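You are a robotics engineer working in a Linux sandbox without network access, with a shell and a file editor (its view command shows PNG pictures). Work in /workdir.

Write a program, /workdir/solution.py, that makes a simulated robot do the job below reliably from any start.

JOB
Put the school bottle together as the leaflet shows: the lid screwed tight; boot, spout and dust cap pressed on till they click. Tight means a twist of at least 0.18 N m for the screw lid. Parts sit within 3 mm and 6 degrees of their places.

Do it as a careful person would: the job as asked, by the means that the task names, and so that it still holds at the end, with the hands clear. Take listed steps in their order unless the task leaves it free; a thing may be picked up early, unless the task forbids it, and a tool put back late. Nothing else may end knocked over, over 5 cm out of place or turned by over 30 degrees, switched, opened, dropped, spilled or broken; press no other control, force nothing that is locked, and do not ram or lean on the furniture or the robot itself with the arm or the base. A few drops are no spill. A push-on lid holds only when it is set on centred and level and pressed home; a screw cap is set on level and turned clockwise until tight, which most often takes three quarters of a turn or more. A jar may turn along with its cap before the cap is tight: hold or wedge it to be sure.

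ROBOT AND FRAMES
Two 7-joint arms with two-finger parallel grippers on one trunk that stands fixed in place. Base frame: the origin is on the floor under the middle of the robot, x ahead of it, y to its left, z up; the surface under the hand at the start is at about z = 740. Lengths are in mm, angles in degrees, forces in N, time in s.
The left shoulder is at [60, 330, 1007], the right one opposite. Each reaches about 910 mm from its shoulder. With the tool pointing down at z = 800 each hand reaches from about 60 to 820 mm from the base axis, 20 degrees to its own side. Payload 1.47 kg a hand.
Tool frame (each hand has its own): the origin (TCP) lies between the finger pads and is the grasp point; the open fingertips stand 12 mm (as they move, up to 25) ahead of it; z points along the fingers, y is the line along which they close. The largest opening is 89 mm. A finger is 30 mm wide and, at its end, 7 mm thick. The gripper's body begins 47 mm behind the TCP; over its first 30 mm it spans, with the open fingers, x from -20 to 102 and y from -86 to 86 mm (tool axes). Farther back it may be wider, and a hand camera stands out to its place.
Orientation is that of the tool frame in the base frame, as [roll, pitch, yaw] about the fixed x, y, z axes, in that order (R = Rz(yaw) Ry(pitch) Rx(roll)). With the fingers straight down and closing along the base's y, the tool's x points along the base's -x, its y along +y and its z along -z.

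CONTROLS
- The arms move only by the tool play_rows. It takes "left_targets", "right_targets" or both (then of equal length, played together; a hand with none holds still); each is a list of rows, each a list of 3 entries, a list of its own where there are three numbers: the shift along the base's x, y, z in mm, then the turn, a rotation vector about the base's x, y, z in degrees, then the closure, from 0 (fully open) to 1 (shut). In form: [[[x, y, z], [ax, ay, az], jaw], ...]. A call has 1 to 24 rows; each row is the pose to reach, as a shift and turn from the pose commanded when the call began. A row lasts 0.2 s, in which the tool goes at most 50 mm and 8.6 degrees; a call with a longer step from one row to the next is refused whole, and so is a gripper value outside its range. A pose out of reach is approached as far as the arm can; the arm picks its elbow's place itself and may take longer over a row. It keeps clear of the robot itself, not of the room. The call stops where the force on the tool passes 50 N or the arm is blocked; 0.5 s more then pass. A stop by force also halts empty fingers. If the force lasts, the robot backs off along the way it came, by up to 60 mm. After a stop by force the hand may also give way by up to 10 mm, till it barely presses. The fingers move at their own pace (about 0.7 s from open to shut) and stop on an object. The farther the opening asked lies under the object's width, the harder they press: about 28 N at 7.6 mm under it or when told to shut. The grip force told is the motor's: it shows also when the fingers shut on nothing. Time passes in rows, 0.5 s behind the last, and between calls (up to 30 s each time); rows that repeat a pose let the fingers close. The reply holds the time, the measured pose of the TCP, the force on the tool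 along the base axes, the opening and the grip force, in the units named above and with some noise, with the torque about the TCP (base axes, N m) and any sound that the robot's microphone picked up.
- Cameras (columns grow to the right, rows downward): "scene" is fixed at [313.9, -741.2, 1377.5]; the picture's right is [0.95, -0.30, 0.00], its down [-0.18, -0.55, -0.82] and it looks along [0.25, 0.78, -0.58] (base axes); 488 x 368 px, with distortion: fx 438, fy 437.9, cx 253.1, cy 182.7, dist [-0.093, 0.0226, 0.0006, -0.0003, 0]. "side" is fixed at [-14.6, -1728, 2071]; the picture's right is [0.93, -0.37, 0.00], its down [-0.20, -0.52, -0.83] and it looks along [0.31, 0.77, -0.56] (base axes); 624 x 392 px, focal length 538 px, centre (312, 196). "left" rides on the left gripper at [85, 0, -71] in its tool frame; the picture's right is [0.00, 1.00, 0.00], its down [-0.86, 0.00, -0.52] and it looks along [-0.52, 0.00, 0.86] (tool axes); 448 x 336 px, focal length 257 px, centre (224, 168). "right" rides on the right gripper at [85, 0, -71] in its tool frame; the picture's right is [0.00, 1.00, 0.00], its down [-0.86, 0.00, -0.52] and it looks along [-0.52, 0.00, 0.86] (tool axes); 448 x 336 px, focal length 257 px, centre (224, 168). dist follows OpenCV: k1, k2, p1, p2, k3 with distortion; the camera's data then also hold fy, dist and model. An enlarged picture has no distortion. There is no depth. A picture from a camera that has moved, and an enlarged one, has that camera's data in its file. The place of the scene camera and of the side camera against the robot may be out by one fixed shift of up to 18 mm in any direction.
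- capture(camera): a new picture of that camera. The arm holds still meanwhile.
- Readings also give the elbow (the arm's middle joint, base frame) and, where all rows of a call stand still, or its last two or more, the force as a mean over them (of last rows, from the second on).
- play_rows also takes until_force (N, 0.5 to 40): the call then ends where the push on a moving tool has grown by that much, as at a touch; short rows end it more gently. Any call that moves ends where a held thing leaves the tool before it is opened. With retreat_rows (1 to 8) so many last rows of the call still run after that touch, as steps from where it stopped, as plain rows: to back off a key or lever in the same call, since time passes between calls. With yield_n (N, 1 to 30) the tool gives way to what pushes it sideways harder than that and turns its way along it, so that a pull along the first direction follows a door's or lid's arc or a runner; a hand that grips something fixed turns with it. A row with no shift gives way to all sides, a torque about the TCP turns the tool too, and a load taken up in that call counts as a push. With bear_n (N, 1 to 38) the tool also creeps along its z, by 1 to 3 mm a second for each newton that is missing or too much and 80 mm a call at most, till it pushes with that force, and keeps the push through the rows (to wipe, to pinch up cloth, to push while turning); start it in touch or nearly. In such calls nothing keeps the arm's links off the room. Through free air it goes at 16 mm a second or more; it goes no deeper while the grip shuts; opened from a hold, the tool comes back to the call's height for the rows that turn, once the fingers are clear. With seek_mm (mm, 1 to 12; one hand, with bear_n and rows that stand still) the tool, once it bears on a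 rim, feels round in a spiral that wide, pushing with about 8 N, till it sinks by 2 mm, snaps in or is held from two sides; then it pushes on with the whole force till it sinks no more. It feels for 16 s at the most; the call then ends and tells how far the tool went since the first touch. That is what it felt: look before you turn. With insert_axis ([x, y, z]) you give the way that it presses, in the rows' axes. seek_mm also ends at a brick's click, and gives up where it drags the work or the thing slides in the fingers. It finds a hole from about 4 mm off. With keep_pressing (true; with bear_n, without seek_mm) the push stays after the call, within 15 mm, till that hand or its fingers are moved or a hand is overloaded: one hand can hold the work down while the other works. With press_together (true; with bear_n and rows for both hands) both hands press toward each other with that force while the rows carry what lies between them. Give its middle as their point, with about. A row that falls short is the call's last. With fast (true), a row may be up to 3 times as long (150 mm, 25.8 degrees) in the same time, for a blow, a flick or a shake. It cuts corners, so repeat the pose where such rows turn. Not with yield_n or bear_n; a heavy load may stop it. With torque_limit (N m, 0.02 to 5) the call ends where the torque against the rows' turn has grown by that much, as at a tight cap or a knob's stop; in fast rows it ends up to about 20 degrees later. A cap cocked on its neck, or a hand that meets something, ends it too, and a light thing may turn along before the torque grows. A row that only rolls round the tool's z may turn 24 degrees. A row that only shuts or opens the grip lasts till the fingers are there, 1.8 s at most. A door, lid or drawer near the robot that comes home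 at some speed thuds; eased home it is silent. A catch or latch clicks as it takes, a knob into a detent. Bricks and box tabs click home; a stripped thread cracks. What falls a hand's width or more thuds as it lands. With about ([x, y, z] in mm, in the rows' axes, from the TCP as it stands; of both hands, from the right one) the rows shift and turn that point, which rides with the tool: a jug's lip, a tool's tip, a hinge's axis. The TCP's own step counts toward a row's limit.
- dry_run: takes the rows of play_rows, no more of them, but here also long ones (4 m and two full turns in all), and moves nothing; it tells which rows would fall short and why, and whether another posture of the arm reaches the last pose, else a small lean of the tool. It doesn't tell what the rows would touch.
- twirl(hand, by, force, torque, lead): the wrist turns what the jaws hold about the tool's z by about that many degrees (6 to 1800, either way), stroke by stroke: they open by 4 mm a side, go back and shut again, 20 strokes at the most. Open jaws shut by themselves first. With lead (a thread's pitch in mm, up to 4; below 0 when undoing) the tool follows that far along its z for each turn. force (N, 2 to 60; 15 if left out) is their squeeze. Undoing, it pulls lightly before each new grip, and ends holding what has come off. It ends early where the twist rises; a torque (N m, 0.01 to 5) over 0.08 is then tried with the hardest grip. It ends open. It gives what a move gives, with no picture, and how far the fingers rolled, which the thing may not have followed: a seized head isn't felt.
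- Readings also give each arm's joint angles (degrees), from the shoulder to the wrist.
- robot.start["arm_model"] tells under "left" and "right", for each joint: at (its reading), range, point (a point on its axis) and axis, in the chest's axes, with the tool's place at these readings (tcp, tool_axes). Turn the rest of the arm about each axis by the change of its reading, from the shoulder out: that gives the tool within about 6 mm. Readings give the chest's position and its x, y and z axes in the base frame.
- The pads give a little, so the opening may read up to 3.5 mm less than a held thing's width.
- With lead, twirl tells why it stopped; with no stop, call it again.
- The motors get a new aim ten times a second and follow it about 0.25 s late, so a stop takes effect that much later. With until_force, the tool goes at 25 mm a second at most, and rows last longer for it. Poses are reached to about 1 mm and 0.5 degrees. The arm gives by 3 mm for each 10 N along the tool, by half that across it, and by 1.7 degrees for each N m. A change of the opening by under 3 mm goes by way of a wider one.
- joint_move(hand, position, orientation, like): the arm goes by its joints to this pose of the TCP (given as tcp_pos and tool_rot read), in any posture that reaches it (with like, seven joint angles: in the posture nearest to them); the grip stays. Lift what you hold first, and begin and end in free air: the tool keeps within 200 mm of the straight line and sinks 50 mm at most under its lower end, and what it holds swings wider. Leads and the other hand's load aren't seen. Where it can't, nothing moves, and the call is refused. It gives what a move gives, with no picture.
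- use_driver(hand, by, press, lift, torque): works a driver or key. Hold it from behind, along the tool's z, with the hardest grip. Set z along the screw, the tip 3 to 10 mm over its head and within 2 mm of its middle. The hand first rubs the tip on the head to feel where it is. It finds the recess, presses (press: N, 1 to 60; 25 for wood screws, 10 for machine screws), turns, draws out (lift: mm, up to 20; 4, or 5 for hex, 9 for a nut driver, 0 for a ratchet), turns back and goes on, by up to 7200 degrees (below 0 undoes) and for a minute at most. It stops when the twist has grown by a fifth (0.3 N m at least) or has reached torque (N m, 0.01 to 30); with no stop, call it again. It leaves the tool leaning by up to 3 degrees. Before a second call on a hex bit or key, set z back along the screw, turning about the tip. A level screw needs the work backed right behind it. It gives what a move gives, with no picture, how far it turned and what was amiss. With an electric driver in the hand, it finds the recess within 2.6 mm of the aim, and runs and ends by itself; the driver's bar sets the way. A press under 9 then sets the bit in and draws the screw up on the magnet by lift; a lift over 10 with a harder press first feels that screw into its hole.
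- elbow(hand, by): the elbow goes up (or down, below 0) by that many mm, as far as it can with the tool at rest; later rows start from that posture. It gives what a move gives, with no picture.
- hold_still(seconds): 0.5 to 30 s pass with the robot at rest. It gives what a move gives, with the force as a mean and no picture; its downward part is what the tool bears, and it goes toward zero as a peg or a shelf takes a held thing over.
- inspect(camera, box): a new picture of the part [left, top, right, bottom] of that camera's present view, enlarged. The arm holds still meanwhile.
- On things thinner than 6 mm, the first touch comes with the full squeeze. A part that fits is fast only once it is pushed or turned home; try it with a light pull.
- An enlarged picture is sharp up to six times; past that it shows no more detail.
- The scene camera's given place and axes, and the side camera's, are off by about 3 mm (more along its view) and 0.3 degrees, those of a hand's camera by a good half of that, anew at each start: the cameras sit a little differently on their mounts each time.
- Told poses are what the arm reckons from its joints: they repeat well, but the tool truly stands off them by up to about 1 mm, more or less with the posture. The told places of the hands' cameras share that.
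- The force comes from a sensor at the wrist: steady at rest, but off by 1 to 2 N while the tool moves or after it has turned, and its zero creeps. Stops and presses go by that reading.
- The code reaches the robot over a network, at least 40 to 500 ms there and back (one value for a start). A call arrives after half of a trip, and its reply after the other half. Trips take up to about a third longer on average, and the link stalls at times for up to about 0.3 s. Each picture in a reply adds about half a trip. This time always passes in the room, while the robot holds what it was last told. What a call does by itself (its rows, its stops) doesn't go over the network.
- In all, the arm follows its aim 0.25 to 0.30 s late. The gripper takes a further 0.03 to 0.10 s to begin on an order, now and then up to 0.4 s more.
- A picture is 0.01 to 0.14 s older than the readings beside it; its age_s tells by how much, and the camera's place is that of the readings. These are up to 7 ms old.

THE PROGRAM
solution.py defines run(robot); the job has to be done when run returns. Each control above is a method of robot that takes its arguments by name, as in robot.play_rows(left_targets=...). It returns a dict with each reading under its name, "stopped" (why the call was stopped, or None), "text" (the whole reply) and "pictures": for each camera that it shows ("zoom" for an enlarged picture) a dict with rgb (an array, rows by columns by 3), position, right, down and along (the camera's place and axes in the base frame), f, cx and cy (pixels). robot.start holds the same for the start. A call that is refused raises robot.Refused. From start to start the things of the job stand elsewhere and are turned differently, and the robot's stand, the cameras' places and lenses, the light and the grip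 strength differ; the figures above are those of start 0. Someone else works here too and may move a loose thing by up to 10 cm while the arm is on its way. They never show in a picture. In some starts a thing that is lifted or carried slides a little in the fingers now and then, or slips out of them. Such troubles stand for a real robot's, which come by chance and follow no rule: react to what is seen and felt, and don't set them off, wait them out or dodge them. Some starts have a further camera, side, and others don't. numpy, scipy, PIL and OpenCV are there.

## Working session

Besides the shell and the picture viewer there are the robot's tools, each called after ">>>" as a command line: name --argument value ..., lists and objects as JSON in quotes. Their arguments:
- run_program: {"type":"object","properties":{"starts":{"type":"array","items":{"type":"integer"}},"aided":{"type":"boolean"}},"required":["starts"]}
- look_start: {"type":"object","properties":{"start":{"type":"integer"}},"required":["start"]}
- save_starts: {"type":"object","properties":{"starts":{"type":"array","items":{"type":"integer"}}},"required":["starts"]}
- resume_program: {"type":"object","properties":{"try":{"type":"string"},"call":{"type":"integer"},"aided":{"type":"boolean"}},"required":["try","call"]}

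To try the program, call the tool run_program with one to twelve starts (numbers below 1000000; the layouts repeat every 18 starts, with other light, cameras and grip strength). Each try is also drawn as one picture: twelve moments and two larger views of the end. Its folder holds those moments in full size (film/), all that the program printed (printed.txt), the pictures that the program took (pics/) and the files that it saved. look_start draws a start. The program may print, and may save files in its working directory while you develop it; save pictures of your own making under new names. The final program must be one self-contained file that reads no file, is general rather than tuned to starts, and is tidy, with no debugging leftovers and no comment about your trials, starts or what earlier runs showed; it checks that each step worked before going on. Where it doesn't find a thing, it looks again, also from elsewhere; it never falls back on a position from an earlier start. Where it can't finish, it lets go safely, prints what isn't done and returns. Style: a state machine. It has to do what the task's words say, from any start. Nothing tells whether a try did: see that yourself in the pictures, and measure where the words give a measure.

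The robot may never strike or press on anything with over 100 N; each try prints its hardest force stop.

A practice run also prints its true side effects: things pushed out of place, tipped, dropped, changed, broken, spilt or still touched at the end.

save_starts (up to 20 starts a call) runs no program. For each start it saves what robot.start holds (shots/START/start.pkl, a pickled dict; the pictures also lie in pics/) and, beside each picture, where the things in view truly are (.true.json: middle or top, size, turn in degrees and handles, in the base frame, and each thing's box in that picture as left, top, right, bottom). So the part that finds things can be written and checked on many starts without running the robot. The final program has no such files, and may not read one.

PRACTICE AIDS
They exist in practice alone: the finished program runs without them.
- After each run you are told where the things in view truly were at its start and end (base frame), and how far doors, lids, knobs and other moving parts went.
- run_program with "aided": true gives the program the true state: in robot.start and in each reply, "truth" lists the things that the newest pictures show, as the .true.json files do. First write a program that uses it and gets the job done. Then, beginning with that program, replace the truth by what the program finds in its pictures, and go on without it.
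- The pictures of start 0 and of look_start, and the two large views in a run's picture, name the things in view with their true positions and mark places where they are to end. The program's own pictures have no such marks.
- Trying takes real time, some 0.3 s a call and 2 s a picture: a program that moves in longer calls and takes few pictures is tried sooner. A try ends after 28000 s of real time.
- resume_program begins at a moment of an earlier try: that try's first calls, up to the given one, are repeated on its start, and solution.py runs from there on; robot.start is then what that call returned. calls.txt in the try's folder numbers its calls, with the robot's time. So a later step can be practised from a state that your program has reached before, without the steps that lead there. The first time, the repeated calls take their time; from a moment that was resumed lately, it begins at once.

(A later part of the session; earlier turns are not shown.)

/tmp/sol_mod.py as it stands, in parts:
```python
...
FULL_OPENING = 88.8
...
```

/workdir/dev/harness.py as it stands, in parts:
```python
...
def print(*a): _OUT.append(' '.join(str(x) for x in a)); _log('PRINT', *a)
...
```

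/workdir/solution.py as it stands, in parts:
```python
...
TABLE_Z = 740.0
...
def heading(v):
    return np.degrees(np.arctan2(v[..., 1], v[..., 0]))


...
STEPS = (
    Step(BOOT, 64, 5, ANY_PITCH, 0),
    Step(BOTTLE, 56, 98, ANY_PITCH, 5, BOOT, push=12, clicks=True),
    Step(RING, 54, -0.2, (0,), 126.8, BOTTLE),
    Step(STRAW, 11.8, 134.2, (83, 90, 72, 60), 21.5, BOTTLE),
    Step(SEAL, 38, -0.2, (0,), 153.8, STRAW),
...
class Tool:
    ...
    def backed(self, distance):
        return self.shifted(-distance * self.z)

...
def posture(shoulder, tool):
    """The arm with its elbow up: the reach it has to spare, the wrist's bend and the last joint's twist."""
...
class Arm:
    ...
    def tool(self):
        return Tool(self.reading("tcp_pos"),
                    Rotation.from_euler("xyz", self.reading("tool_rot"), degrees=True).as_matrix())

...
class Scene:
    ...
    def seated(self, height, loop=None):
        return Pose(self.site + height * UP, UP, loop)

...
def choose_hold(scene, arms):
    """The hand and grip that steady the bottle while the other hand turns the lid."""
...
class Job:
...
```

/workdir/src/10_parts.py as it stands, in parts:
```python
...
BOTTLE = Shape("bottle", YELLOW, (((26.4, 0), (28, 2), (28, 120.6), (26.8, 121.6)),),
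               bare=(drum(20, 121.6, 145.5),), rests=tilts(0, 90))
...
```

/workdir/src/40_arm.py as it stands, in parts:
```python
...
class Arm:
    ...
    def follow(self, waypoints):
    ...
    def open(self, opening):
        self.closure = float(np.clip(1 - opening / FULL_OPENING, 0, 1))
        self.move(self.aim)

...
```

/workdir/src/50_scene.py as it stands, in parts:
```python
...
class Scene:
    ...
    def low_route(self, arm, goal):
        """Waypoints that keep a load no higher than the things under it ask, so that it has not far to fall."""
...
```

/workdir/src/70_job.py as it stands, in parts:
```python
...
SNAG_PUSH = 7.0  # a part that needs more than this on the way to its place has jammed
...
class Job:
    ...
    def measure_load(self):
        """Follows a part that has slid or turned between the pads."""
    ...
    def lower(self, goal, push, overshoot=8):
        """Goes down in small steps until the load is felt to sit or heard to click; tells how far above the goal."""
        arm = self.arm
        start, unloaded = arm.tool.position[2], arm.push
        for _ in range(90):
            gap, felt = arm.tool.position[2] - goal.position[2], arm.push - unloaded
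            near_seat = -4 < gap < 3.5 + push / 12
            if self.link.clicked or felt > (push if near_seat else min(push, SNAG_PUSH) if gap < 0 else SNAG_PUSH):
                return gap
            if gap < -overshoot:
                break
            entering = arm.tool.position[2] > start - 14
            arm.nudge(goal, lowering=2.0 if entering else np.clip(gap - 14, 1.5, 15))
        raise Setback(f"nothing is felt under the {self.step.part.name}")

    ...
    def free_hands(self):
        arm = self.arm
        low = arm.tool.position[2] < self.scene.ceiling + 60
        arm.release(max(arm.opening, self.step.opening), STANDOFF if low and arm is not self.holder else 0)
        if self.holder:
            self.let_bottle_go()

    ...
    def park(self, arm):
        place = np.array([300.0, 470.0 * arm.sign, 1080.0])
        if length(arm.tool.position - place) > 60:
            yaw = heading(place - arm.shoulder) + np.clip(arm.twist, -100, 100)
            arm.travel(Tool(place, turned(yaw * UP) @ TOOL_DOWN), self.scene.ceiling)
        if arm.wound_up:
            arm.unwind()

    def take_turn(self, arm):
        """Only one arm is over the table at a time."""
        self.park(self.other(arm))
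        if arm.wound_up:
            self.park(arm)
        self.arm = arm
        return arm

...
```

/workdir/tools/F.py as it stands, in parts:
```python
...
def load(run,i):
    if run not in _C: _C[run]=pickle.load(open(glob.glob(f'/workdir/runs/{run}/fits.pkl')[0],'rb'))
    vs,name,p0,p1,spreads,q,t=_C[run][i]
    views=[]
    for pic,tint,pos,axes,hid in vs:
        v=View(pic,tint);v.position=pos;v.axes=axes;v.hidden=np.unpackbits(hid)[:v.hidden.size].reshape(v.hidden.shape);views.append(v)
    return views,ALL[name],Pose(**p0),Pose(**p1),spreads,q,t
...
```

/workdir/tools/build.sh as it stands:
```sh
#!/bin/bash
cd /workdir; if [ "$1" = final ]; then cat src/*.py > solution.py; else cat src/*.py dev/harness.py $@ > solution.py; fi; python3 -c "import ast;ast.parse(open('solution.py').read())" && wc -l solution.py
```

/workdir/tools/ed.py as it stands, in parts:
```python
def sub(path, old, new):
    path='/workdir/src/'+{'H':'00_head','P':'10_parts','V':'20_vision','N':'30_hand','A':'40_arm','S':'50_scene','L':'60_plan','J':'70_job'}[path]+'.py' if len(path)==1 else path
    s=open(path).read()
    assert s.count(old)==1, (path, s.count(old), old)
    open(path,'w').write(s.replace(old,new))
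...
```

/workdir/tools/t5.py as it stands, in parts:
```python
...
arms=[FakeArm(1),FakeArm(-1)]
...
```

```bash
cd /workdir; sed -n 300,570p src/70_job.py; cat dev/harness.py dev/x5.py; cat tools/ev.sh tools/after.sh tools/ed.py
```

```text
        opening = 30 if part is BOTTLE else 0
        tools = grips_around(Pose(scene.loose[part].foot, UP), opening, part.height, 0)
        touch = cheapest(scene, arm, tools, 0.0, opening, scene.obstacles(part, *scene.fitted)).tool
        self.go(touch.backed(40))
        arm.open(opening)
        arm.move(touch.backed(6), stride=10)
        self.pressed = True
        del scene.loose[part]
        self.lower(touch, FIRM_PUSH)
        arm.move(arm.tool)
        arm.move(arm.aim.backed(40), stride=10)
        arm.open(self.step.opening)
        return State.CHECK

    def holds_fast(self):
        """A light pull on the gripped part: if it is fast, the one under it is seen to come along."""
        arm, under, gripped = self.arm, self.step.onto, self.arm.aim
        pose, rises = self.scene.fitted[under], []
        for lift in (6, 0):
            arm.move(gripped.shifted(lift * UP), stride=2)
            fit = fit_outline([arm.look_at(under, pose)], under, lambda values: pose.shifted(values * UP), [5])
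            rises.append(fit.values[0])
        return rises[0] - rises[1] > 3

    def check(self):
        """Looks from two places whether the part sits where it belongs."""
        arm, step, scene, part = self.arm, self.step, self.scene, self.step.part
        shape = SEEN_FROM_ABOVE.get(part, part)
        expected = scene.seated(LID_TIGHT_SEAT if part is LID and self.lid_tight else step.seat)
        views = []
        for aside in (0, 70):
            self.go(self.vantage(max(expected.foot[2] + part.height - scene.stack_top, 0) + 55, aside))
            views.append(arm.look_at(shape, expected, margin=14))
        fit = fit_outline(views, shape, loosened(expected, shape.middle), (4, 4, 4, 4, 4, 0.01))
        if fit.quality < 0.7:
            fit = best_fit([fit, fit_askew(views, shape, expected.point(shape.middle + 8), 50)])
        off = fit.pose.point(shape.middle) - expected.point(shape.middle)
        if fit.quality < GOOD_FIT or length(off) > 35:
            return State.FIND_STACK
        lowest = LID_TIGHT_SEAT - step.seat if part is LID and not self.lid_tight else 0
        lined_up = length(off[:2]) < 8 and fit.pose.tilt < 5.5
        in_place = lined_up and lowest - 2.5 < off[2] < 2.5
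        sits = self.link.clicked if step.clicks else in_place or self.lid_tight
        if not sits:
            print(f"CHECK: the {part.name} is loose, {off[2]:.1f} mm above its place, tilted by {fit.pose.tilt:.0f}")
            scene.note_part(part, fit.pose)
            return State.PRESS if step.clicks and lined_up and off[2] < 6 and not self.pressed else State.PLAN
        scene.move_site(fit.pose.point(shape.middle))
        scene.fitted[part] = scene.seated(expected.foot[2] - TABLE_Z, fit.pose.loop)
        return State.PLAN if part is LID and not (self.lid_tight and in_place) else self.advance()

    def advance(self):
        self.finished += 1
        self.link.clicked = self.pressed = False
        return State.PLAN if self.finished < len(STEPS) else State.FINISH

    # ------------------------------------------------------------ screwing the lid

    def steady(self):
        """One hand takes the bottle from the side, so that it cannot turn along with the lid."""
        self.take_bottle(choose_hold(self.scene, self.arms.values()))
        self.arm = self.other(self.holder)
        return State.SCREW

    def take_bottle(self, choice):
        arm, expected = self.take_turn(choice.arm), self.scene.fitted[BOTTLE]
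        arm.open(FULL_OPENING)
        arm.travel(choice.tool.backed(1.5 * STANDOFF), self.scene.ceiling)
        if length(self.measure(BODY, expected, least=0.3).foot - expected.foot) > 8:
            raise Setback("the bottle is not seen where it was")
        self.holder = arm
        arm.move(choice.tool, stride=5, until_force=8)
        arm.settle(choice.tool)
        arm.open(0)
        if not arm.grips(STEP_OF[BOTTLE].width):
            raise Setback("the hand has not got the bottle")

    def screw(self):
        """Screws the lid tight; one that has come tight above its seat is undone for a new try."""
        arm, scene, step = self.arm, self.scene, self.step
        grip = choose_turning(scene, arm).tool
        arm.open(step.opening)
        arm.travel(arm.eased(grip.backed(STANDOFF)), scene.ceiling + 40)
        pose = self.measure(LID, scene.fitted[LID])
        grip = grip.shifted(at_height(pose.foot - scene.site, 0))
        scene.move_site(pose.foot)
        arm.move(grip.backed(45))
        arm.move(grip, stride=5, until_force=8)
        arm.settle(grip)
        if self.lid_tight:
            self.lid_tight = False
            arm.twirl(by=-540, force=40, lead=-THREAD_PITCH)
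        else:
            self.tighten()
        arm.release(step.opening, STANDOFF)
        self.let_bottle_go()
        del scene.fitted[LID]
        return State.CHECK

    def tighten(self):
        for _ in range(3):
            if self.arm.twirl(by=720, torque=TIGHTENING_TORQUE, lead=THREAD_PITCH):
                break
        torque = self.try_lid()
        if torque < PROOF_TORQUE:
            raise Setback(f"the lid bears only {torque:.2f} N m")
        print(f"The lid bears {torque:.2f} N m.")
        self.lid_tight = True

    def try_lid(self):
        """The twist that the lid bears when it is turned on by a few degrees."""
        arm = self.arm
        unloaded, torque = arm.reading("ft_torque")[2], 0.0
        arm.open(0)
        for _ in range(8):
            if torque > PROOF_TORQUE or not arm.grips(STEP_OF[LID].width):
                break
            arm.move(Tool(arm.aim.position, turned(-0.7 * UP) @ arm.aim.rotation))
            torque = arm.reading("ft_torque")[2] - unloaded
        return torque

    def let_bottle_go(self):
        holder = self.holder
        self.park(self.other(holder))
        self.arm, self.holder = holder, None
        holder.release(FULL_OPENING, 1.5 * STANDOFF)

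    # ------------------------------------------------------------ when something has gone wrong

    def recover(self):
        """Gets the hands clear, with the part if they still have it."""
        arm, scene, part = self.arm, self.scene, self.step.part
        arm.aim = arm.tool
        if arm.has_load and not self.link.clicked:
            return self.recover_load()
        self.free_hands()
        scene.fitted.pop(part, None)
        return State.CHECK if scene.fitted and part not in scene.loose else State.FIND_STACK

    def recover_load(self):
        arm, step = self.arm, self.step
        self.jams += 1
        if arm.slipped:  # it may hang by its very top
            arm.in_hand = arm.in_hand.shifted((step.grip_low - step.part.height - 5) * arm.in_hand.axis)
            arm.held_width, self.jams = arm.opening, MOST_JAMS
        arm.follow(self.scene.low_route(arm, arm.aim)[:1])
        self.measure_load()
        return State.CARRY if self.jams < MOST_JAMS else State.PUT_DOWN

    def free_hands(self):
        arm = self.arm
        low = arm.tool.position[2] < self.scene.ceiling + 60
        arm.release(max(arm.opening, self.step.opening), STANDOFF if low and arm is not self.holder else 0)
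        if self.holder:
            self.let_bottle_go()

    def find_stack(self):
        """Finds the stack again; the part in work may be on it, in the hand or lying about."""
        arm, scene, old = self.arm, self.scene, self.scene.site
        found = self.search_stack() if scene.fitted else old
        if found is None:
            return State.PUT_DOWN if arm.held else State.SURVEY
        scene.move_site(found)
        if arm.held:
            return State.CARRY
        return State.CHECK if self.step.part not in scene.loose and length(scene.site - old) > 5 else State.SURVEY

    def search_stack(self):
        scene, step = self.scene, self.step
        parts = scene.fitted if self.arm.held else {**scene.fitted, step.part: scene.seated(step.seat)}
        for point in at_height(scene.site, scene.stack_top) + 50 * bearing(np.array([60, 180, 300])):
            self.go(choose_vantage(scene, self.arm, point, 160, -30).tool)
            view = self.arm.look()
            for part, pose in reversed(parts.items()):
                shape = SEEN_FROM_ASIDE.get(part, part)
                fit = self.spot(view, shape, ((0, shape.lowest(pose) - TABLE_Z),))
                if fit and fit.quality > GOOD_FIT:
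                    return fit.pose.foot
        print("FIND_STACK: the parts that are put together are not seen standing")
        return None

    def put_down(self):
        """Lays the held part on a free spot, from where it can be taken anew."""
        arm, scene, step = self.arm, self.scene, self.step
        resting = choose_resting(scene, arm, choose_site(scene, self.arms.values(), step.part)).tool
        arm.follow(scene.low_route(arm, resting.shifted(20 * UP)))
        self.lower(resting, 1.5, overshoot=35)
        scene.note_part(step.part, resting.carried(arm.in_hand))
        arm.release(step.opening, STANDOFF)
        return State.PLAN

    def make_room(self):
        """Takes the stack to a better place, as it stands in the way or out of reach."""
        scene, arms = self.scene, self.arms.values()
        if BOTTLE not in scene.fitted:
            scene.fitted, self.finished = {}, 0
            return State.SURVEY
        shift = choose_site(scene, arms, BOOT) - scene.site
        if length(shift) < 15:
            raise Setback("there is no better place for the bottle")
        self.take_bottle(choose_slide(scene, arms, shift))
        for leg in (4 * UP, shift, -4 * UP):
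            self.holder.move(self.holder.aim.shifted(leg), stride=5, until_force=15)
        scene.move_site(scene.site + shift)
        self.let_bottle_go()
        return State.PLAN

    def give_up(self):
        self.arm.aim = self.arm.tool
        if self.arm.has_load:
            self.put_down()
        return State.LET_GO

    def let_go(self):
        """Frees the hands; a part for which no spot was found is first lowered onto what is under it."""
        arm = self.arm
        if arm.has_load:
            drop = arm.held.lowest(arm.tool.carried(arm.in_hand)) - TABLE_Z
            with suppress(Setback):
                arm.move(arm.tool.shifted(-drop * UP), stride=5, until_force=4)
        self.free_hands()
        return State.FINISH

    def finish(self):
        for arm in (self.arm, self.other(self.arm)):
            self.park(arm)
        return State.END

    # ------------------------------------------------------------ getting about

    def other(self, arm):
        return self.arms["right" if arm.side == "left" else "left"]

    def park(self, arm):
        place = np.array([300.0, 470.0 * arm.sign, 1080.0])
        if length(arm.tool.position - place) > 60:
            yaw = heading(place - arm.shoulder) + np.clip(arm.twist, -100, 100)
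            arm.travel(Tool(place, turned(yaw * UP) @ TOOL_DOWN), self.scene.ceiling)
        if arm.wound_up:
            arm.unwind()

    def take_turn(self, arm):
        """Only one arm is over the table at a time."""
        self.park(self.other(arm))
        if arm.wound_up:
            self.park(arm)
        self.arm = arm
        return arm

    def vantage(self, distance, aside):
        top = at_height(self.scene.site, self.scene.stack_top)
        return best_of([choose_vantage(self.scene, self.arm, top, distance, aside)], "to look at the stack").tool

    def go(self, goal):
        """Moves the hand: straight where that is short and clear, else over the top."""
        arm = self.arm
        path = arm.route(arm.tool, goal, stride=15)
        if length(goal.position - arm.tool.position) < 170 \
                and self.scene.clearance(path, arm.boxes, self.scene.obstacles()).min() > 12:
            arm.move(goal)
            arm.raise_elbow()
        else:
            arm.travel(goal, self.scene.ceiling)


def run(robot):
    Job(robot).run()


# ======== development harness
import pickle as _pk, time as _tm, traceback as _tb
np.set_printoptions(precision=1, suppress=True, linewidth=220)
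_LOG = []; _FITS = []; _T = {}; _N = [0, 0]; _SEEN = {}
_NAMES = {'boot': 'bottle boot', 'lid': 'screw lid', 'spout': 'drinking spout', 'straw': 'drinking straw', 'bottle': 'school bottle', "bottle's mouth": 'school bottle', "straw's flange": 'drinking straw', "bottle's body": 'school bottle'}
def _log(*a): _LOG.append(' '.join(str(x) for x in a))
_call0 = Link.call
def _call(self, control, **kw):
    r = _call0(self, control, **kw); _N[0] += 1
    if control in ('capture', 'inspect'):
        _N[1] += 1
        for p in r['pictures'].values(): p['n'] = _N[0]
        for t in r.get('truth', ()):
            if 'centre' not in t: continue
            _T[t['name']] = t
        return r
    side = kw.get('hand') or ('left' if 'left_targets' in kw else 'right')
    extra = [x[:200] for x in r['text'].split('\n') if not x.startswith(('left_', 'left j', 'right_', 'right j', 'chest', 'clock'))]
    _log(f"    #{_N[0]} t{r['clock']} {side[0]} {control[:5]}{len(kw.get(side + '_targets', ()))}", r[side + '_tcp_pos'], r[side + '_tool_rot'], 'w', r[side + '_width'], 'g', r[side + '_grip_force'], 'F', r[side + '_contact_force'], 'Tz', r[side + '_ft_torque'][2], 'q', [int(q) for q in r[side + '_joint angles']], *(['!!'] + extra if extra else []))
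    return r
Link.call = _call
_view0 = View.__init__
def _view(self, picture, *a):
    _view0(self, picture, *a); self.picture = picture
View.__init__ = _view
_fit0 = fit_outline
def fit_outline(views, shape, pose_of, spreads, *a, **kw):
    f = _fit0(views, shape, pose_of, spreads, *a, **kw); t = _T.get(_NAMES.get(shape.name, shape.name)); err = ''
    if t:
        full = {BODY: BOTTLE, MOUTH: BOTTLE, FLANGE: STRAW}.get(shape, shape); c = np.array(t['centre'])
        if shape is RING: c = c - 14 * bearing(t['yaw'])
        err = f"err {f.pose.point(full.middle) - c} true tilt {t['tilt']}"
    _log(f"  fit{len(_FITS)} #{_N[0]} {shape.name} q{f.quality:.2f} n{f.count} at {f.pose.point(shape.middle)} tilt {f.pose.tilt:.1f} d {f.values}", err)
    _FITS.append(([(v.picture, v.tint, v.position, v.axes, np.packbits(v.hidden)) for v in views], shape.name, vars(pose_of(np.zeros(len(spreads)))), vars(f.pose), spreads, f.quality, t))
    return f
def _wrap(name):
    f0 = getattr(Job, name)
    def f(self):
        _log(name.upper(), STEPS[min(self.finished, 7)].part.name, self.arm.side, f"#{_N[0]} t{self.link.readings['clock']}")
        return f0(self)
    setattr(Job, name, f)
for _s in State:
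    if _s is not State.END: _wrap(_s.name.lower())
_print = print; _OUT = []
def print(*a): _OUT.append(' '.join(str(x) for x in a)); _log('PRINT', *a)
def _finish():
    import collections
    _print('; '.join(f"{k[:90]}{' x%d' % n if n > 1 else ''}" for k, n in collections.Counter(_OUT).items()))
    open('log.txt', 'w').write('\n'.join(_LOG) + '\n'); _pk.dump(_FITS, open('fits.pkl', 'wb'))
def run(robot):
    try: Job(robot).run()
    except Exception: _log(_tb.format_exc()); _print(_tb.format_exc()[-250:])
    _finish()

# ======== practice only: no hearing, a wrong belief about the stack's place, one needless undoing
_ONCE = set()
def _astray(name, parts):
    f0 = getattr(Job, name)
    def f(self):
        key = (name, self.step.part)
        if self.step.part in parts and key not in _ONCE:
            _ONCE.add(key); self.scene.move_site(self.scene.site + 70 * bearing(100.0 * len(_ONCE))); print(f'[astray {name}]')
        return f0(self)
    setattr(Job, name, f)
_astray('carry', (RING, STRAW, SEAL, CAP)); _astray('steady', (LID,))
#!/bin/bash
# ev.sh run_start pattern before [after] [nth]: log lines around the nth match
d=/workdir/runs/$(printf %03d ${1%_*})_start${1#*_}; n=$(grep -n -- "$2" $d/log.txt | sed -n "${5:-1}p" | cut -d: -f1); [ -z "$n" ] && n=$(wc -l < $d/log.txt)
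echo "== $1"; sed -n "$((n>$3?n-$3:1)),$((n+${4:-0}))p" $d/log.txt | sed 's/^ *//; s/, / /g; s/play_//; s/  */ /g; s/ Tz [-0-9.]* q \[[-0-9 ]*\]//; s/ t[0-9.]* / /; s/ g [0-9.]* / /' | cut -c1-190
#!/bin/bash
# after.sh run_start pattern n [regex]: state lines, prints and fits after the first match
d=/workdir/runs/$(printf %03d ${1%_*})_start${1#*_}; echo "== $1"
sed -n "/$2/,\$p" $d/log.txt | grep -E "${4:-^[A-Z]|fit}" | head -$3 | sed 's/^ *//; s/  */ /g; s/ d \[[^]]*\]//; s/ Tz [-0-9.]* q \[[-0-9, ]*\]//; s/, / /g' | cut -c1-150
def sub(path, old, new):
    path='/workdir/src/'+{'H':'00_head','P':'10_parts','V':'20_vision','N':'30_hand','A':'40_arm','S':'50_scene','L':'60_plan','J':'70_job'}[path]+'.py' if len(path)==1 else path
    s=open(path).read()
    assert s.count(old)==1, (path, s.count(old), old)
    open(path,'w').write(s.replace(old,new))
def between(path, a, b, new):
    path='/workdir/src/'+{'H':'00_head','P':'10_parts','V':'20_vision','N':'30_hand','A':'40_arm','S':'50_scene','L':'60_plan','J':'70_job'}[path]+'.py'
    s=open(path).read()
    assert s.count(a)==1,(s.count(a),a)
    i=s.index(a); j=len(s) if b is None else s.index(b,i+1)
    open(path,'w').write(s[:i]+new+s[j:])
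```

```bash
cd /workdir; tools/ev.sh 27_8 "astray carry" 8 40 4; tools/ev.sh 27_11 "astray steady" 2 40
```

```text
== 27_8
GRASP dust cap left #399 t638.8
#400 l 1 [671.4 51.8 841.9] [179.9 -0.1 39.9] w 67.3 F [0.3 0.3 0.1]
#401 l 12 [670.8 52.2 783.6] [179.9 -0.1 39.9] w 67.3 F [0.0 -0.1 0.0]
fit113 #402 dust cap q0.96 n221 at [671.3 52.8 763.6] tilt 0.0 d [ 0.2 -0. 0. 0. 0. 0. ] err [ 0.3 -0.2 -0.4] true tilt 0
#403 l 1 [671.2 52.0 778.3] [179.9 -0.1 39.9] w 67.3 F [-0.1 -0.3 -0.2]
#404 l 1 [671.5 53.2 778.5] [179.9 -0.1 39.9] w 67.3 F [-0.1 -0.1 -0.1]
#405 l 1 [671.6 53.3 778.4] [179.9 -0.1 39.9] w 49.3 F [-0.3 -0.1 0.0]
#406 l 5 [671.2 52.5 804.6] [179.9 -0.1 39.9] w 49.3 F [-0.1 -0.4 -0.2]
PRINT [astray carry]
CARRY dust cap left #406 t650.0
#407 l 18 [440.0 142.6 999.5] [179.8 -0.3 109.6] w 48.7 F [0.3 -0.2 -1.8]
fit114 #408 lid q0.00 n168 at [423.1 189.4 898. ] tilt 0.0 d [0. 0. 0. 0. 0. 0.] err [ 70.1 30.4 -171. ] true tilt 13
FIND_STACK dust cap left #408 t655.0
#409 l 4 [432.9 258.2 1099.4] [179.8 -0.1 119.9] w 48.7 F [0.4 -0.3 -2.0]
fit115 #411 spout q0.14 n156 at [686.4 -42.5 924.2] tilt 0.0 d [-1.2 0.1 -0. -0. 0. -0. ] err [ 348.4 -301.5 -269.8] true tilt 13
fit116 #412 straw's flange q0.08 n117 at [353.6 201.4 901. ] tilt 0.0 d [-1.4 1.1 -0. 0. -0. 0. ] err [ -4.4 -57.6 -272.5] true tilt 13
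#413 l 3 [362.3 216.6 1099.7] [-179.8 0.0 109.8] w 48.7 F [0.0 0.2 -1.5]
fit117 #415 spout q0.10 n153 at [598.1 93.7 924.3] tilt 0.0 d [ 7.9 -2.2 0. -0. 0. -0. ] err [ 328.1 -141.3 -270.7] true tilt 13
fit118 #416 spout q0.14 n113 at [304.1 282. 924.2] tilt 0.0 d [-1.1 8. -0. -0. 0. 0. ] err [ 34.1 47. -270.8] true tilt 13
fit119 #417 straw's flange q0.07 n116 at [273.2 173.4 901.1] tilt 0.0 d [-0.9 0.9 0. -0. 0. -0. ] err [ -15.8 -56.6 -273.4] true tilt 13
#418 l 3 [442.2 175.3 1099.7] [180.0 0.0 100.0] w 48.7 F [0.2 0.1 -2.1]
fit120 #420 sealing ring q0.41 n37 at [608. 310. 896.1] tilt 0.0 d [ 2.6 5.9 0. 0. 0. -0. ] err [ 249. 103. -271.9] true tilt 13
fit121 #421 straw's flange q0.12 n116 at [349.1 149.9 901. ] tilt 0.0 d [ 0.7 1.7 -0. 0. 0. 0. ] err [ -22.9 -52.1 -273.5] true tilt 13
PRINT FIND_STACK: the parts that are put together are not seen standing
PUT_DOWN dust cap left #421 t665.5
#422 l 21 [421.3 0.1 804.0] [179.6 -0.2 79.9] w 48.7 F [1.3 1.9 9.4] !! heard: thud
#423 l 1 [421.3 0.1 804.0] [179.6 -0.1 79.9] w 48.7 F [0.7 2.6 13.0]
#424 l 1 [421.3 -0.0 804.0] [179.6 -0.1 79.9] w 48.7 F [-0.8 3.9 17.0]
#425 l 1 [421.9 0.2 803.8] [179.6 -0.1 79.9] w 48.7 F [0.2 0.1 1.2]
#426 l 1 [421.6 -0.1 803.8] [179.6 -0.1 79.9] w 67.6 F [0.0 0.2 0.1]
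#427 l 5 [420.8 0.0 873.9] [179.6 -0.1 79.9] w 67.6 F [0.1 0.1 -0.2]
PLAN dust cap left #427 t680.0
APPROACH dust cap left #427 t680.0
#428 l 1 [420.9 0.2 873.9] [179.6 -0.1 79.9] w 67.6 F [0.5 0.3 -0.1]
#429 l 3 [420.8 0.3 979.8] [179.6 -0.1 79.9] w 67.6 F [-0.1 0.3 0.6]
#430 l 2 [420.1 -6.3 980.0] [179.9 -4.1 90.0] w 67.6 F [0.1 0.2 0.2]
#431 l 4 [419.5 -6.3 849.0] [-180.0 -4.1 89.9] w 67.6 F [0.0 0.1 0.5]
fit122 #432 dust cap q0.90 n230 at [423. 3.8 763.6] tilt 0.0 d [ 3. 3.8 -0.2 -0. -0. 0. ] err [ 0. -0.2 -0.4] true tilt 0
GRASP dust cap left #432 t685.6
#433 l 1 [423.2 -1.5 842.6] [179.9 -4.1 90.0] w 67.6 F [-0.1 0.2 0.3]
#434 l 12 [423.3 2.1 784.9] [179.9 -4.1 90.0] w 67.6 F [-0.2 -0.1 -0.5]
fit123 #435 dust cap q0.96 n229 at [423.3 3.7 763.7] tilt 0.0 d [ 0.3 -0.1 0.1 0. -0. 0. ] err [ 0.3 -0.3 -0.3] true tilt 0
#436 l 1 [423.6 2.0 779.7] [179.9 -4.1 90.0] w 67.6 F [-0.1 0.1 -0.4]
#437 l 1 [423.1 3.4 779.9] [179.9 -4.1 90.0] w 67.6 F [0.0 -0.1 -0.2]
#438 l 1 [423.1 3.3 779.9] [179.9 -4.1 90.0] w 49.6 F [-0.1 0.1 0.0]
#439 l 5 [423.1 2.9 806.0] [179.9 -4.1 90.0] w 49.6 F [0.1 0.0 -0.2]
CARRY dust cap left #439 t696.8
#440 l 14 [432.0 139.8 1001.5] [-180.0 -4.4 99.9] w 49.6 F [0.1 0.4 -0.9]
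fit124 #441 lid q0.00 n171 at [423.1 189.4 898. ] tilt 0.0 d [0. 0. 0. 0. 0. 0.] err [146.1 137.4 132. ] true tilt 92
== 27_11
fit98 #322 lid q0.98 n255 at [509.1 -52.4 903. ] tilt 0.7 d [-0.6 -1.4 -0.5 0.4 -0.6 -0. ] err [ 0.1 -0.4 0. ] true tilt 0
PLAN lid right #322 t388.0
PRINT [astray steady]
STEADY lid right #322 t388.0
#323 r 1 [443.8 -27.3 979.2] [-179.8 -0.2 -20.0] w 88.7 F [0.1 0.2 -0.1]
#324 r 2 [443.6 -27.0 1019.7] [-179.7 -0.2 -20.0] w 88.7 F [-0.1 0.0 -0.1]
#325 r 15 [509.4 -99.1 1019.6] [179.3 65.0 -120.4] w 88.7 F [-0.3 0.3 2.0]
#326 r 4 [509.2 -98.7 879.8] [179.6 65.0 -120.0] w 88.7 F [-0.3 0.2 2.0]
#327 r elbow0 [509.7 -99.1 880.3] [179.6 65.0 -120.1] w 88.7 F [-0.3 0.7 1.8] !! right hand out of reach approached as far as the arm can: row 1
fit99 #328 bottle's body q0.00 n173 at [562.7 -7.4 828.1] tilt 0.0 d [0. 0. 0. 0. 0. 0.] err [53.7 44.6 -0.2] true tilt 0
PRINT STEADY: the bottle's body is not seen where it was
RECOVER lid right #328 t398.2
#329 r 1 [509.5 -99.0 880.2] [179.6 65.0 -120.1] w 88.7 F [-0.1 0.4 1.8]
#330 r 1 [509.6 -99.0 880.3] [179.6 65.0 -120.1] w 88.7 F [-0.2 0.3 2.0]
#331 r 5 [478.5 -154.5 910.1] [179.8 65.0 -120.1] w 88.7 F [-0.2 0.5 1.9]
CHECK lid right #331 t401.8
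#332 r 3 [478.1 -154.0 1007.6] [179.6 65.0 -120.1] w 88.7 F [-0.3 0.3 1.8]
#333 r 9 [561.9 -6.6 1007.3] [179.8 0.3 -99.9] w 88.7 F [-0.8 0.3 0.4]
#334 r 1 [561.5 -6.5 978.5] [179.8 0.1 -99.9] w 88.7 F [-0.3 -0.1 0.6]
#335 r elbow0 [561.8 -6.8 978.6] [179.8 0.2 -99.9] w 88.7 F [-0.4 0.1 0.6] !! right hand out of reach approached as far as the arm can: row 1
#337 r 2 [562.6 40.9 979.3] [-179.8 -0.1 -93.1] w 88.7 F [-0.1 -0.2 0.5] !! right hand out of reach approached as far as the arm can: row 2 (row 2: joint 1 at its end (1 is at the shoulder);
#338 r 1 [562.9 40.7 979.1] [-179.8 -0.2 -93.1] w 88.7 F [-0.3 -0.1 0.5] !! right hand out of reach approached as far as the arm can: row 1 (row 1: joint 1 at its end (1 is at the shoulder);
#339 r 1 [564.1 41.3 979.1] [-179.7 0.3 -93.1] w 88.7 F [-0.3 -0.1 0.4] !! right hand out of reach approached as far as the arm can: row 1 (row 1: joint 1 at its end (1 is at the shoulder); 
#340 r 1 [564.0 41.3 979.1] [-179.7 0.3 -93.1] w 88.7 F [-0.3 -0.2 0.4] !! right hand out of reach approached as far as the arm can: row 1 (row 1: joint 1 at its end (1 is at the shoulder); 
#341 r 1 [565.1 41.9 979.5] [-179.7 0.3 -93.1] w 88.7 F [-0.4 -0.2 0.4] !! right hand out of reach approached as far as the arm can: row 1 (row 1: joint 1 at its end (1 is at the shoulder); 
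#342 r 1 [565.1 42.0 979.5] [-179.7 0.3 -93.1] w 88.7 F [-0.4 -0.1 0.5] !! right hand out of reach approached as far as the arm can: row 1 (row 1: joint 1 at its end (1 is at the shoulder); 
PRINT CHECK: the right hand does not reach where it should
RECOVER lid right #342 t413.4
#343 r 1 [565.1 42.0 979.5] [-179.7 0.3 -93.1] w 88.7 F [-0.2 0.0 0.6]
#344 r 1 [565.1 42.0 979.5] [-179.7 0.3 -93.1] w 88.7 F [-0.3 0.1 0.5]
#345 r 1 [565.1 42.0 979.5] [-179.7 0.3 -93.1] w 88.7 F [-0.3 -0.1 0.5]
CHECK lid right #345 t415.9
#346 r 2 [562.8 -7.1 979.5] [179.9 0.3 -99.9] w 88.7 F [-0.7 0.0 0.7]
#347 r elbow0 [563.3 -7.4 978.8] [179.7 0.2 -99.9] w 88.7 F [-0.7 -0.2 0.8] !! right hand out of reach approached as far as the arm can: row 1
#349 r 2 [561.2 42.6 979.6] [-179.8 0.2 -92.7] w 88.7 F [-0.7 -0.4 0.7] !! right hand out of reach approached as far as the arm can: row 2 (row 2: joint 1 at its end (1 is at the shoulder); 
#350 r 1 [562.3 42.3 979.5] [-179.8 0.0 -92.8] w 88.7 F [-0.3 -0.1 0.5] !! right hand out of reach approached as far as the arm can: row 1 (row 1: joint 1 at its end (1 is at the shoulder); 
#351 r 1 [563.4 41.9 979.5] [-179.8 0.0 -92.8] w 88.7 F [-0.3 -0.2 0.4] !! right hand out of reach approached as far as the arm can: row 1 (row 1: joint 1 at its end (1 is at the shoulder); 
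#352 r 1 [563.3 42.8 979.2] [-179.7 0.3 -92.8] w 88.7 F [-0.9 0.3 0.6] !! right hand out of reach approached as far as the arm can: row 1 (row 1: joint 1 at its end (1 is at the shoulder); s
#353 r 1 [564.5 43.0 979.3] [-179.7 0.5 -92.8] w 88.7 F [-0.3 -0.1 0.5] !! right hand out of reach approached as far as the arm can: row 1 (row 1: joint 1 at its end (1 is at the shoulder); 
#354 r 1 [564.5 43.0 979.4] [-179.7 0.5 -92.8] w 88.7 F [-0.4 -0.1 0.5] !! right hand out of reach approached as far as the arm can: row 1 (row 1: joint 1 at its end (1 is at the shoulder); 
PRINT CHECK: the right hand does not reach where it should
RECOVER lid right #354 t423.9
#355 r 1 [564.5 43.0 979.4] [-179.7 0.5 -92.8] w 88.7 F [-0.4 -0.1 0.4]
```

```bash
cd /workdir; grep -E "^    #(29[0-9]|30[0-9]|31[0-9]|32[0-9]|33[0-9]) " runs/027_start11/log.txt | sed 's/ w [0-9.]* g .* q / q /; s/  */ /g' | cut -c1-150; grep -l "joint 1 at its end" runs/*/log.txt | while read f; do echo $f $(grep -c "joint 1 at its end" $f); done; python3 - <<'E'
import pickle,glob
s=pickle.load(open(sorted(glob.glob('/workdir/shots/*/start.pkl'))[0],'rb'))
print(s['arm_model']['right']['range'], s['arm_model']['left']['range'])
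E
```

```text
 #290 t359.7 r play_21 [460.4, -1.6, 938.5] [179.9, -0.4, 14.5] q [61, 11, -23, 109, 5, 60, 21]
 #291 t362.0 r play_8 [471.3, -18.2, 962.4] [-179.9, -0.4, -39.8] q [67, 10, -32, 106, 5, 64, 72]
 #293 t363.6 r play_4 [509.9, -50.8, 962.5] [-180.0, -0.3, -39.8] q [62, 13, -33, 103, 7, 65, 66]
 #295 t365.5 r play_5 [509.5, -50.7, 946.6] [-180.0, -0.3, -39.8] q [61, 14, -32, 105, 8, 62, 65]
 #296 t366.4 r play_1 [509.6, -51.2, 944.1] [-180.0, -0.3, -39.8] q [61, 14, -32, 105, 8, 62, 65]
 #297 t367.2 r play_1 [509.8, -51.4, 943.4] [179.8, 0.1, -40.3] q [61, 14, -32, 105, 8, 63, 65]
 #298 t368.0 r play_1 [509.8, -50.2, 941.0] [-179.9, -0.3, -39.8] q [61, 14, -32, 105, 8, 62, 65]
 #299 t368.9 r play_1 [509.5, -51.3, 938.7] [179.9, 0.1, -40.3] q [61, 14, -32, 105, 9, 62, 65]
 #300 t369.7 r play_1 [509.7, -51.0, 936.6] [-179.9, -0.4, -39.7] q [61, 14, -32, 106, 8, 61, 65]
 #301 t370.5 r play_1 [509.6, -50.9, 934.3] [179.8, 0.1, -40.3] q [61, 15, -32, 106, 9, 61, 65]
 #302 t371.4 r play_1 [509.5, -50.8, 932.3] [179.9, 0.1, -40.3] q [61, 15, -32, 106, 9, 61, 65]
 #303 t372.2 r play_1 [510.0, -51.1, 926.1] [-179.9, -0.3, -39.8] q [61, 15, -32, 107, 9, 59, 65]
 #304 t373.0 r play_1 [509.9, -51.2, 924.8] [-179.9, -0.3, -39.8] q [61, 15, -32, 107, 9, 59, 65]
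 #305 t373.9 r play_1 [510.1, -51.2, 922.6] [179.9, 0.1, -40.3] q [61, 16, -32, 107, 9, 59, 65]
 #306 t374.7 r play_1 [510.2, -51.3, 921.8] [-179.9, -0.4, -39.7] q [63, 16, -34, 107, 10, 59, 64]
 #307 t375.5 r play_1 [508.8, -51.1, 920.6] [179.9, 0.1, -40.2] q [63, 16, -34, 107, 10, 59, 64]
 #308 t376.4 r play_1 [510.0, -51.0, 918.6] [179.9, 0.1, -39.8] q [63, 16, -34, 107, 10, 59, 63]
 #309 t377.3 r play_1 [510.1, -51.0, 917.5] [-179.9, -0.4, -40.3] q [63, 16, -34, 107, 10, 58, 64]
 #310 t378.1 r play_1 [510.0, -50.7, 915.1] [179.9, 0.1, -39.8] q [63, 16, -34, 107, 11, 58, 63]
 #311 t378.9 r play_1 [509.9, -50.8, 914.1] [179.9, 0.1, -39.8] q [63, 17, -34, 107, 11, 58, 63]
 #312 t379.8 r play_1 [509.6, -51.3, 912.3] [-179.9, -0.3, -40.3] q [63, 16, -34, 108, 10, 57, 64]
 #313 t380.6 r play_1 [509.7, -51.2, 911.3] [-179.8, -0.3, -40.3] q [63, 16, -34, 108, 10, 57, 64]
 #314 t381.4 r play_1 [510.1, -51.3, 911.2] [-179.9, -0.1, -39.8] q [63, 16, -34, 108, 11, 57, 63]
 #315 t382.3 r play_1 [510.1, -51.2, 911.2] [-179.9, -0.1, -39.8] q [63, 16, -34, 108, 11, 57, 63]
 #316 t383.1 r play_1 [509.9, -51.2, 911.3] [-179.9, -0.2, -39.8] q [63, 16, -34, 108, 11, 57, 63]
 #317 t384.1 r play_1 [509.9, -51.2, 911.3] [-179.8, -0.2, -39.8] q [63, 16, -34, 108, 11, 57, 63]
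 #318 t385.8 r play_5 [509.8, -51.2, 981.5] [-179.8, -0.2, -39.8] q [63, 12, -34, 101, 7, 68, 66]
 #319 t386.8 r play_2 [509.3, -50.4, 978.7] [-179.9, -0.2, -29.9] q [61, 12, -33, 101, 7, 67, 56]
 #321 t388.0 r play_2 [443.3, -27.2, 979.2] [-179.8, -0.3, -19.9] q [66, 3, -29, 111, 1, 65, 57]
 #323 t389.4 r play_1 [443.8, -27.3, 979.2] [-179.8, -0.2, -20.0] q [66, 3, -29, 111, 1, 65, 56]
 #324 t390.5 r play_2 [443.6, -27.0, 1019.7] [-179.7, -0.2, -20.0] q [66, 2, -28, 106, 1, 71, 57]
 #325 t394.1 r play_15 [509.4, -99.1, 1019.6] [179.3, 65.0, -120.4] q [94, -44, -65, 145, 57, 0, 78]
 #326 t395.7 r play_4 [509.2, -98.7, 879.8] [179.6, 65.0, -120.0] q [113, -75, -89, 148, 43, -23, 61]
 #327 t398.2 r elbow0 [509.7, -99.1, 880.3] [179.6, 65.0, -120.1] q [133, -40, -132, 142, -63, -36, 172] !! right hand out of reach, approached as far
 #329 t399.2 r play_1 [509.5, -99.0, 880.2] [179.6, 65.0, -120.1] q [133, -40, -132, 142, -63, -35, 172]
 #330 t400.0 r play_1 [509.6, -99.0, 880.3] [179.6, 65.0, -120.1] q [133, -40, -132, 142, -63, -35, 172]
 #331 t401.8 r play_5 [478.5, -154.5, 910.1] [179.8, 65.0, -120.1] q [97, -58, -108, 149, -83, -11, 176]
 #332 t403.2 r play_3 [478.1, -154.0, 1007.6] [179.6, 65.0, -120.1] q [84, -68, -82, 153, -54, 9, 160]
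 #333 t405.8 r play_9 [561.9, -6.6, 1007.3] [179.8, 0.3, -99.9] q [170, -39, -115, 76, -35, 85, 152]
 #334 t406.6 r play_1 [561.5, -6.5, 978.5] [179.8, 0.1, -99.9] q [169, -40, -115, 80, -36, 81, 153]
 #335 t407.7 r elbow0 [561.8, -6.8, 978.6] [179.8, 0.2, -99.9] q [174, -35, -126, 80, -28, 78, 149] !! right hand out of reach, approached as far as t
 #337 t409.2 r play_2 [562.6, 40.9, 979.3] [-179.8, -0.1, -93.1] q [175, -61, -93, 68, -61, 97, 157] !! right hand out of reach, approached as far as 
 #338 t410.0 r play_1 [562.9, 40.7, 979.1] [-179.8, -0.2, -93.1] q [175, -61, -93, 67, -61, 97, 157] !! right hand out of reach, approached as far as 
 #339 t410.9 r play_1 [564.1, 41.3, 979.1] [-179.7, 0.3, -93.1] q [175, -61, -93, 68, -61, 96, 157] !! right hand out of reach, approached as far as t
runs/027_start11/log.txt 132
[[-175.0, 175.0], [-116.0, 118.0], [-175.0, 175.0], [-3.0, 181.0], [-175.0, 175.0], [-95.0, 178.0], [-175.0, 175.0]] [[-175.0, 175.0], [-116.0, 118.0], [-175.0, 175.0], [-3.0, 181.0], [-175.0, 175.0], [-95.0, 178.0], [-175.0, 175.0]]
```

```bash
cd /workdir; for d in runs/020_* runs/019_*; do echo $d $(sed -n '/^STEADY/,/^SCREW/p' $d/log.txt | grep -c elbow) $(sed -n '/^STEADY/,/^SCREW/p' $d/log.txt | tail -2 | head -1 | sed 's/.* play_[0-9]* //; s/ w .* q / q /; s/, / /g') '|' $(sed -n '/^SCREW/,$p' $d/log.txt | grep -m1 -B2 '^PLAN' | head -1 | sed 's/.* q / q /; s/, / /g'); done
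```

```text
runs/020_start10 0 [554.0 97.8 835.6] [179.9 65.2 70.1] q [-11 41 18 98 52 74 44] | q [13 6 19 108 -2 65 53]
runs/020_start11 1 [524.0 74.8 836.3] [179.3 65.3 79.1] q [1 31 6 113 70 69 37] | q [24 2 11 113 0 64 45]
runs/020_start13 0 [511.9 -59.2 836.1] [179.5 65.0 79.3] q [0 37 28 109 72 49 43] | q [26 16 22 96 -7 68 51]
runs/020_start16 1 [381.2 172.8 835.9] [-179.7 65.1 -79.5] q [41 27 2 119 104 50 35] | q [60 15 2 96 0 68 43]
runs/020_start17 0 [466.5 3.5 827.5] [-179.5 64.7 100.5] q [30 19 -8 134 108 55 28] | q [38 0 5 116 0 63 34]
runs/020_start3 0 [495.8 91.6 835.8] [-179.8 65.1 -70.0] q [4 41 25 102 64 55 47] | q [34 18 19 92 -6 69 54]
runs/020_start4 0 [476.6 -34.1 836.1] [179.8 65.2 69.8] q [-15 40 41 112 54 51 46] | q [11 11 39 105 -7 66 63]
runs/020_start5 1 [492.8 61.0 835.6] [179.6 65.0 79.4] q [15 27 -7 120 77 72 34] | q [35 -2 2 118 0 64 37]
runs/020_start6 0 [441.3 132.1 836.4] [-180.0 65.1 -79.8] q [22 31 14 115 91 49 38] | q [45 16 12 95 -3 68 48]
runs/020_start7 1 [414.8 182.0 836.3] [179.9 65.0 79.9] q [1 17 -9 136 64 77 25] | q [15 -30 10 144 5 66 12]
runs/020_start8 0 |
runs/020_start9 0 [383.6 -170.9 836.4] [-179.6 65.0 -69.6] q [-4 17 -1 135 56 78 24] | q [12 -37 16 147 10 68 11]
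runs/019_start0 1 [512.9 -104.6 836.2] [-179.7 65.2 80.1] q [27 37 0 104 86 60 43] | q [52 20 -5 89 1 70 37]
runs/019_start1 0 [452.7 -142.7 836.7] [-179.7 65.0 -79.8] q [-5 21 3 129 66 72 30] | q [10 -18 19 133 6 64 25]
runs/019_start12 0 [420.0 2.2 827.3] [179.8 65.0 99.7] q [5 15 19 142 112 49 21] | q [7 -7 38 122 5 63 33]
runs/019_start14 0 [429.8 144.2 836.0] [-179.6 65.4 80.3] q [15 19 -18 133 71 78 26] | q [28 -22 4 137 2 64 31]
runs/019_start15 0 [392.1 -71.0 836.2] [179.7 64.9 79.9] q [13 21 19 131 93 51 31] | q [26 1 30 114 0 64 47]
runs/019_start3 0 |
```

```bash
cd /workdir; cat tools/t5.py | head -60; tools/build.sh final; cat > tools/t10.py <<'E'
import sys,pickle,glob; sys.path.insert(0,'/workdir')
from solution import *
class R: pass
r=R(); r.start=pickle.load(open('/workdir/shots/11/start.pkl','rb'))
j=Job(r); sc=j.scene
for x in range(360,660,30):
    row=[]
    for y in range(-180,181,40):
        sc.site=np.array([x,y,TABLE_Z]); sc.fitted={s.part:sc.seated(s.seat) for s in STEPS[:6]}
        try:
            c=choose_hold(sc,j.arms.values()); b=posture(c.arm.shoulder,c.tool); bb=posture(c.arm.shoulder,c.tool.backed(105))
            row.append(f"{c.arm.side[0]}{abs(heading(c.tool.z)):3.0f}/{b[2]:4.0f}/{bb[2]:4.0f}")
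        except NoRoom: row.append('   none       ')
    print(x,' '.join(row))
E
python3 tools/t10.py
```

```text
from S import *
import glob,sys,copy,collections
from multiprocessing import Pool
class FakeArm:
    def __init__(s,sign): s.sign=sign;s.side='left' if sign>0 else 'right';s.shoulder=np.array([60,330.*sign,1007]);s.twist=90*sign;s.opening=88
arms=[FakeArm(1),FakeArm(-1)]
def mk(d,tint=None):
    v=View(d[3],tint);t=Tool(d[4],d[5])
    v.hidden=v.hull_mask(t.outward(c) for c in corners(hand_boxes(d[6])[:6]+[-3,3]));return v
def load(f):
    T,D=pickle.load(open(f,'rb'));sc=Scene();V=[mk(d) for d in D if d[0]=='wide' and not d[2]]
    for v in V: sc.note_table(v)
    for n,sh in SH.items():
        c=np.array(T[n]['centre'])
        if sh is STRAW:
            for v in V[::-1]:
                G=guesses(v,sh,sh.rests,lambda p:sc.could_be_at(sh,p,70))
                if G:break
            p=refit([v],sh,G[0][0]).pose;p=p.shifted(c-p.point(sh.middle))
        else:
            p=Pose(at_height(c,T[n]['foot_top_z'][0]),UP)
            if sh is RING:p=Pose(p.foot-14*bearing(T[n]['yaw']),UP,bearing(T[n]['yaw']))
        sc.note_part(sh,p)
    return sc,T
def shift(sc,rng,shape,stack):
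    for _ in range(100):
        d=rng.uniform(60,100)*bearing(rng.uniform(0,360))
        pts=(surface(BOOT,sc.fitted[BOOT]) if stack else surface(shape,sc.loose[shape]))+d
        ob=sc.obstacles(*(sc.fitted if stack else [shape]))
        if sc.table_margin(pts).min()>5 and length(pts[:,None,:2]-ob[:,:2]).min()>8: return d
    return np.zeros(3)
def dry(sc,rng,when,stack):
    sc.site=choose_site(sc,arms,BOOT);out=[]
    for k,st in enumerate(STEPS):
        if k==when:
            d=shift(sc,rng,st.part,stack)
            if stack: sc.move_site(sc.site+d)
            else: sc.loose[st.part]=sc.loose[st.part].shifted(d)
        if st.part is BOOT and length(sc.site-sc.loose[BOOT].foot)<3: sc.fitted[BOOT]=sc.loose.pop(BOOT);continue
        loop=None
        if k>=when and (stack or k==when):
          try:
            g=choose_grip(sc,arms,st);ih=g.tool.relative(sc.loose[st.part]);pl=choose_placing(sc,g.arm,st,ih)
            if pl.cost>=NEW_GRIP_COST: out.append(f'regrip {st.part.name}'+('' if min(choose_placing(sc,a,st,ih).cost for a in arms)<40 else ' NOPLACE'))
            loop=pl.tool.carried(ih).loop
          except Setback as e: out.append('!! '+st.part.name)
        sc.loose.pop(st.part);sc.fitted[st.part]=sc.seated(st.seat,loop)
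        if st.part is LID and stack and k>=when:
            try: h=choose_hold(sc,arms)
            except Setback as e: out.append('!! hold');continue
            a=arms[1-arms.index(h.arm)]
            if cheapest(sc,a,grips_around(sc.fitted[LID],st.width,st.grip_low,0),0.0,st.opening,sc.obstacles(*sc.fitted),twist=60).cost>=IMPOSSIBLE: out.append('!! screw')
    return out
def one(f):
    sc0,T=load(f);rng=np.random.default_rng(1);res=[]
    for stack in (1,0):
        c=collections.Counter()
        for i in range(10):
            sc=copy.copy(sc0);sc.loose=dict(sc0.loose);sc.fitted={}
            c.update(dry(sc,rng,1 if stack else rng.choice([1,3,5,6,7]),stack))
1778 solution.py
360 r 70/ -21/ -29 r 70/ -20/ -32 l 80/  20/  29 r 70/ -18/ -36 r 80/ -21/ -33 l 80/  21/  33 r 80/ -20/ -31 r 80/ -20/ -29 l 70/  20/  32 l 70/  21/  29
390 r 70/ -22/ -30 l 80/  23/  29 r 70/ -20/ -33 r 70/ -20/ -33 r 70/ -19/ -32 r 70/ -18/ -30 l 70/  20/  33 l 70/  20/  33 r 80/ -23/ -29 l 70/  22/  30
420 l 90/  34/  37 r 70/ -23/ -32 r 70/ -22/ -32 r 70/ -21/ -32 l 70/  20/  30 r 70/ -20/ -30 l 70/  21/  32 l 70/  22/  32 l 70/  23/  32 r 90/ -34/ -37
450 l 90/  37/  39 r 70/ -24/ -32 l 80/  28/  34 r 70/ -23/ -32 l 70/  22/  31 r 70/ -22/ -31 r 70/ -22/ -29 r 80/ -28/ -34 l 70/  24/  32 r 90/ -37/ -39
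480 r 70/ -26/ -33 r 70/ -26/ -33 l 80/  31/  35 r 70/ -25/ -33 r 70/ -25/ -32 l 70/  25/  32 r 70/ -25/ -31 r 80/ -31/ -35 l 70/  26/  33 l 70/  26/  33
510 l 90/  43/  44 r 70/ -28/ -34 l 80/  34/  37 r 70/ -28/ -34 r 70/ -28/ -34 l 70/  28/  34 r 70/ -28/ -32 r 80/ -34/ -37 r 80/ -36/ -38 r 90/ -43/ -44
540 l 90/  46/  47 l 80/  39/  40 r 70/ -30/ -36 r 70/ -30/ -35 l 70/  30/  35 r 70/ -30/ -35 r 70/ -31/ -34 l 70/  30/  36 r 80/ -39/ -40 r 90/ -46/ -46
570 l 90/  50/  49 l 80/  43/  43 r 70/ -33/ -37 r 70/ -33/ -37 l 70/  33/  37 r 70/ -33/ -37 r 70/ -34/ -37 l 70/  33/  37 r 80/ -42/ -43 r 90/ -50/ -49
600 l 90/  54/  52 l 80/  46/  46 l 80/  44/  45 l 70/  37/  39 l 70/  37/  39 r 70/ -37/ -39 r 70/ -37/ -39 r 80/ -44/ -45 r 80/ -46/ -46 r 90/ -54/ -52
630 l 90/  58/  56 l 80/  50/  49 l 80/  48/  48 l 70/  41/  42 l 70/  40/  42 r 70/ -40/ -42 r 70/ -41/ -42 r 80/ -48/ -48 r 80/ -50/ -49 r 90/ -58/ -56
```

```bash
cd /workdir/tools; cat > e.py <<'E'
from ed import *
sub('J',"""        self.free_hands()
        scene.fitted.pop(part, None)
""","""        self.free_hands()
        self.take_turn(self.arm)
        scene.fitted.pop(part, None)
""")
sub('J',"""        arm.follow(self.scene.low_route(arm, arm.aim)[:1])
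        self.measure_load()
""","""        arm.follow(self.scene.low_route(arm, arm.aim)[:1])
        self.take_turn(arm)
        self.measure_load()
""")
sub('J',"""        arm, expected = self.take_turn(choice.arm), self.scene.fitted[BOTTLE]
        arm.open(FULL_OPENING)
""","""        arm, expected = self.take_turn(choice.arm), self.scene.fitted[BOTTLE]
        self.park(arm)
        arm.open(FULL_OPENING)
""")
sub('J',"""            near_seat = -4 < gap < 3.5 + push / 12
            if self.link.clicked or felt > (push if near_seat else min(push, SNAG_PUSH) if gap < 0 else SNAG_PUSH):
                return gap
""","""            limit = np.select([gap > 3.5 + push / 12, gap > -4], [SNAG_PUSH, push], min(push, SNAG_PUSH))
            if self.link.clicked or felt > limit:
                return gap
""")
E
python3 e.py; cd ..; tools/build.sh
```

```text
1836 solution.py
```

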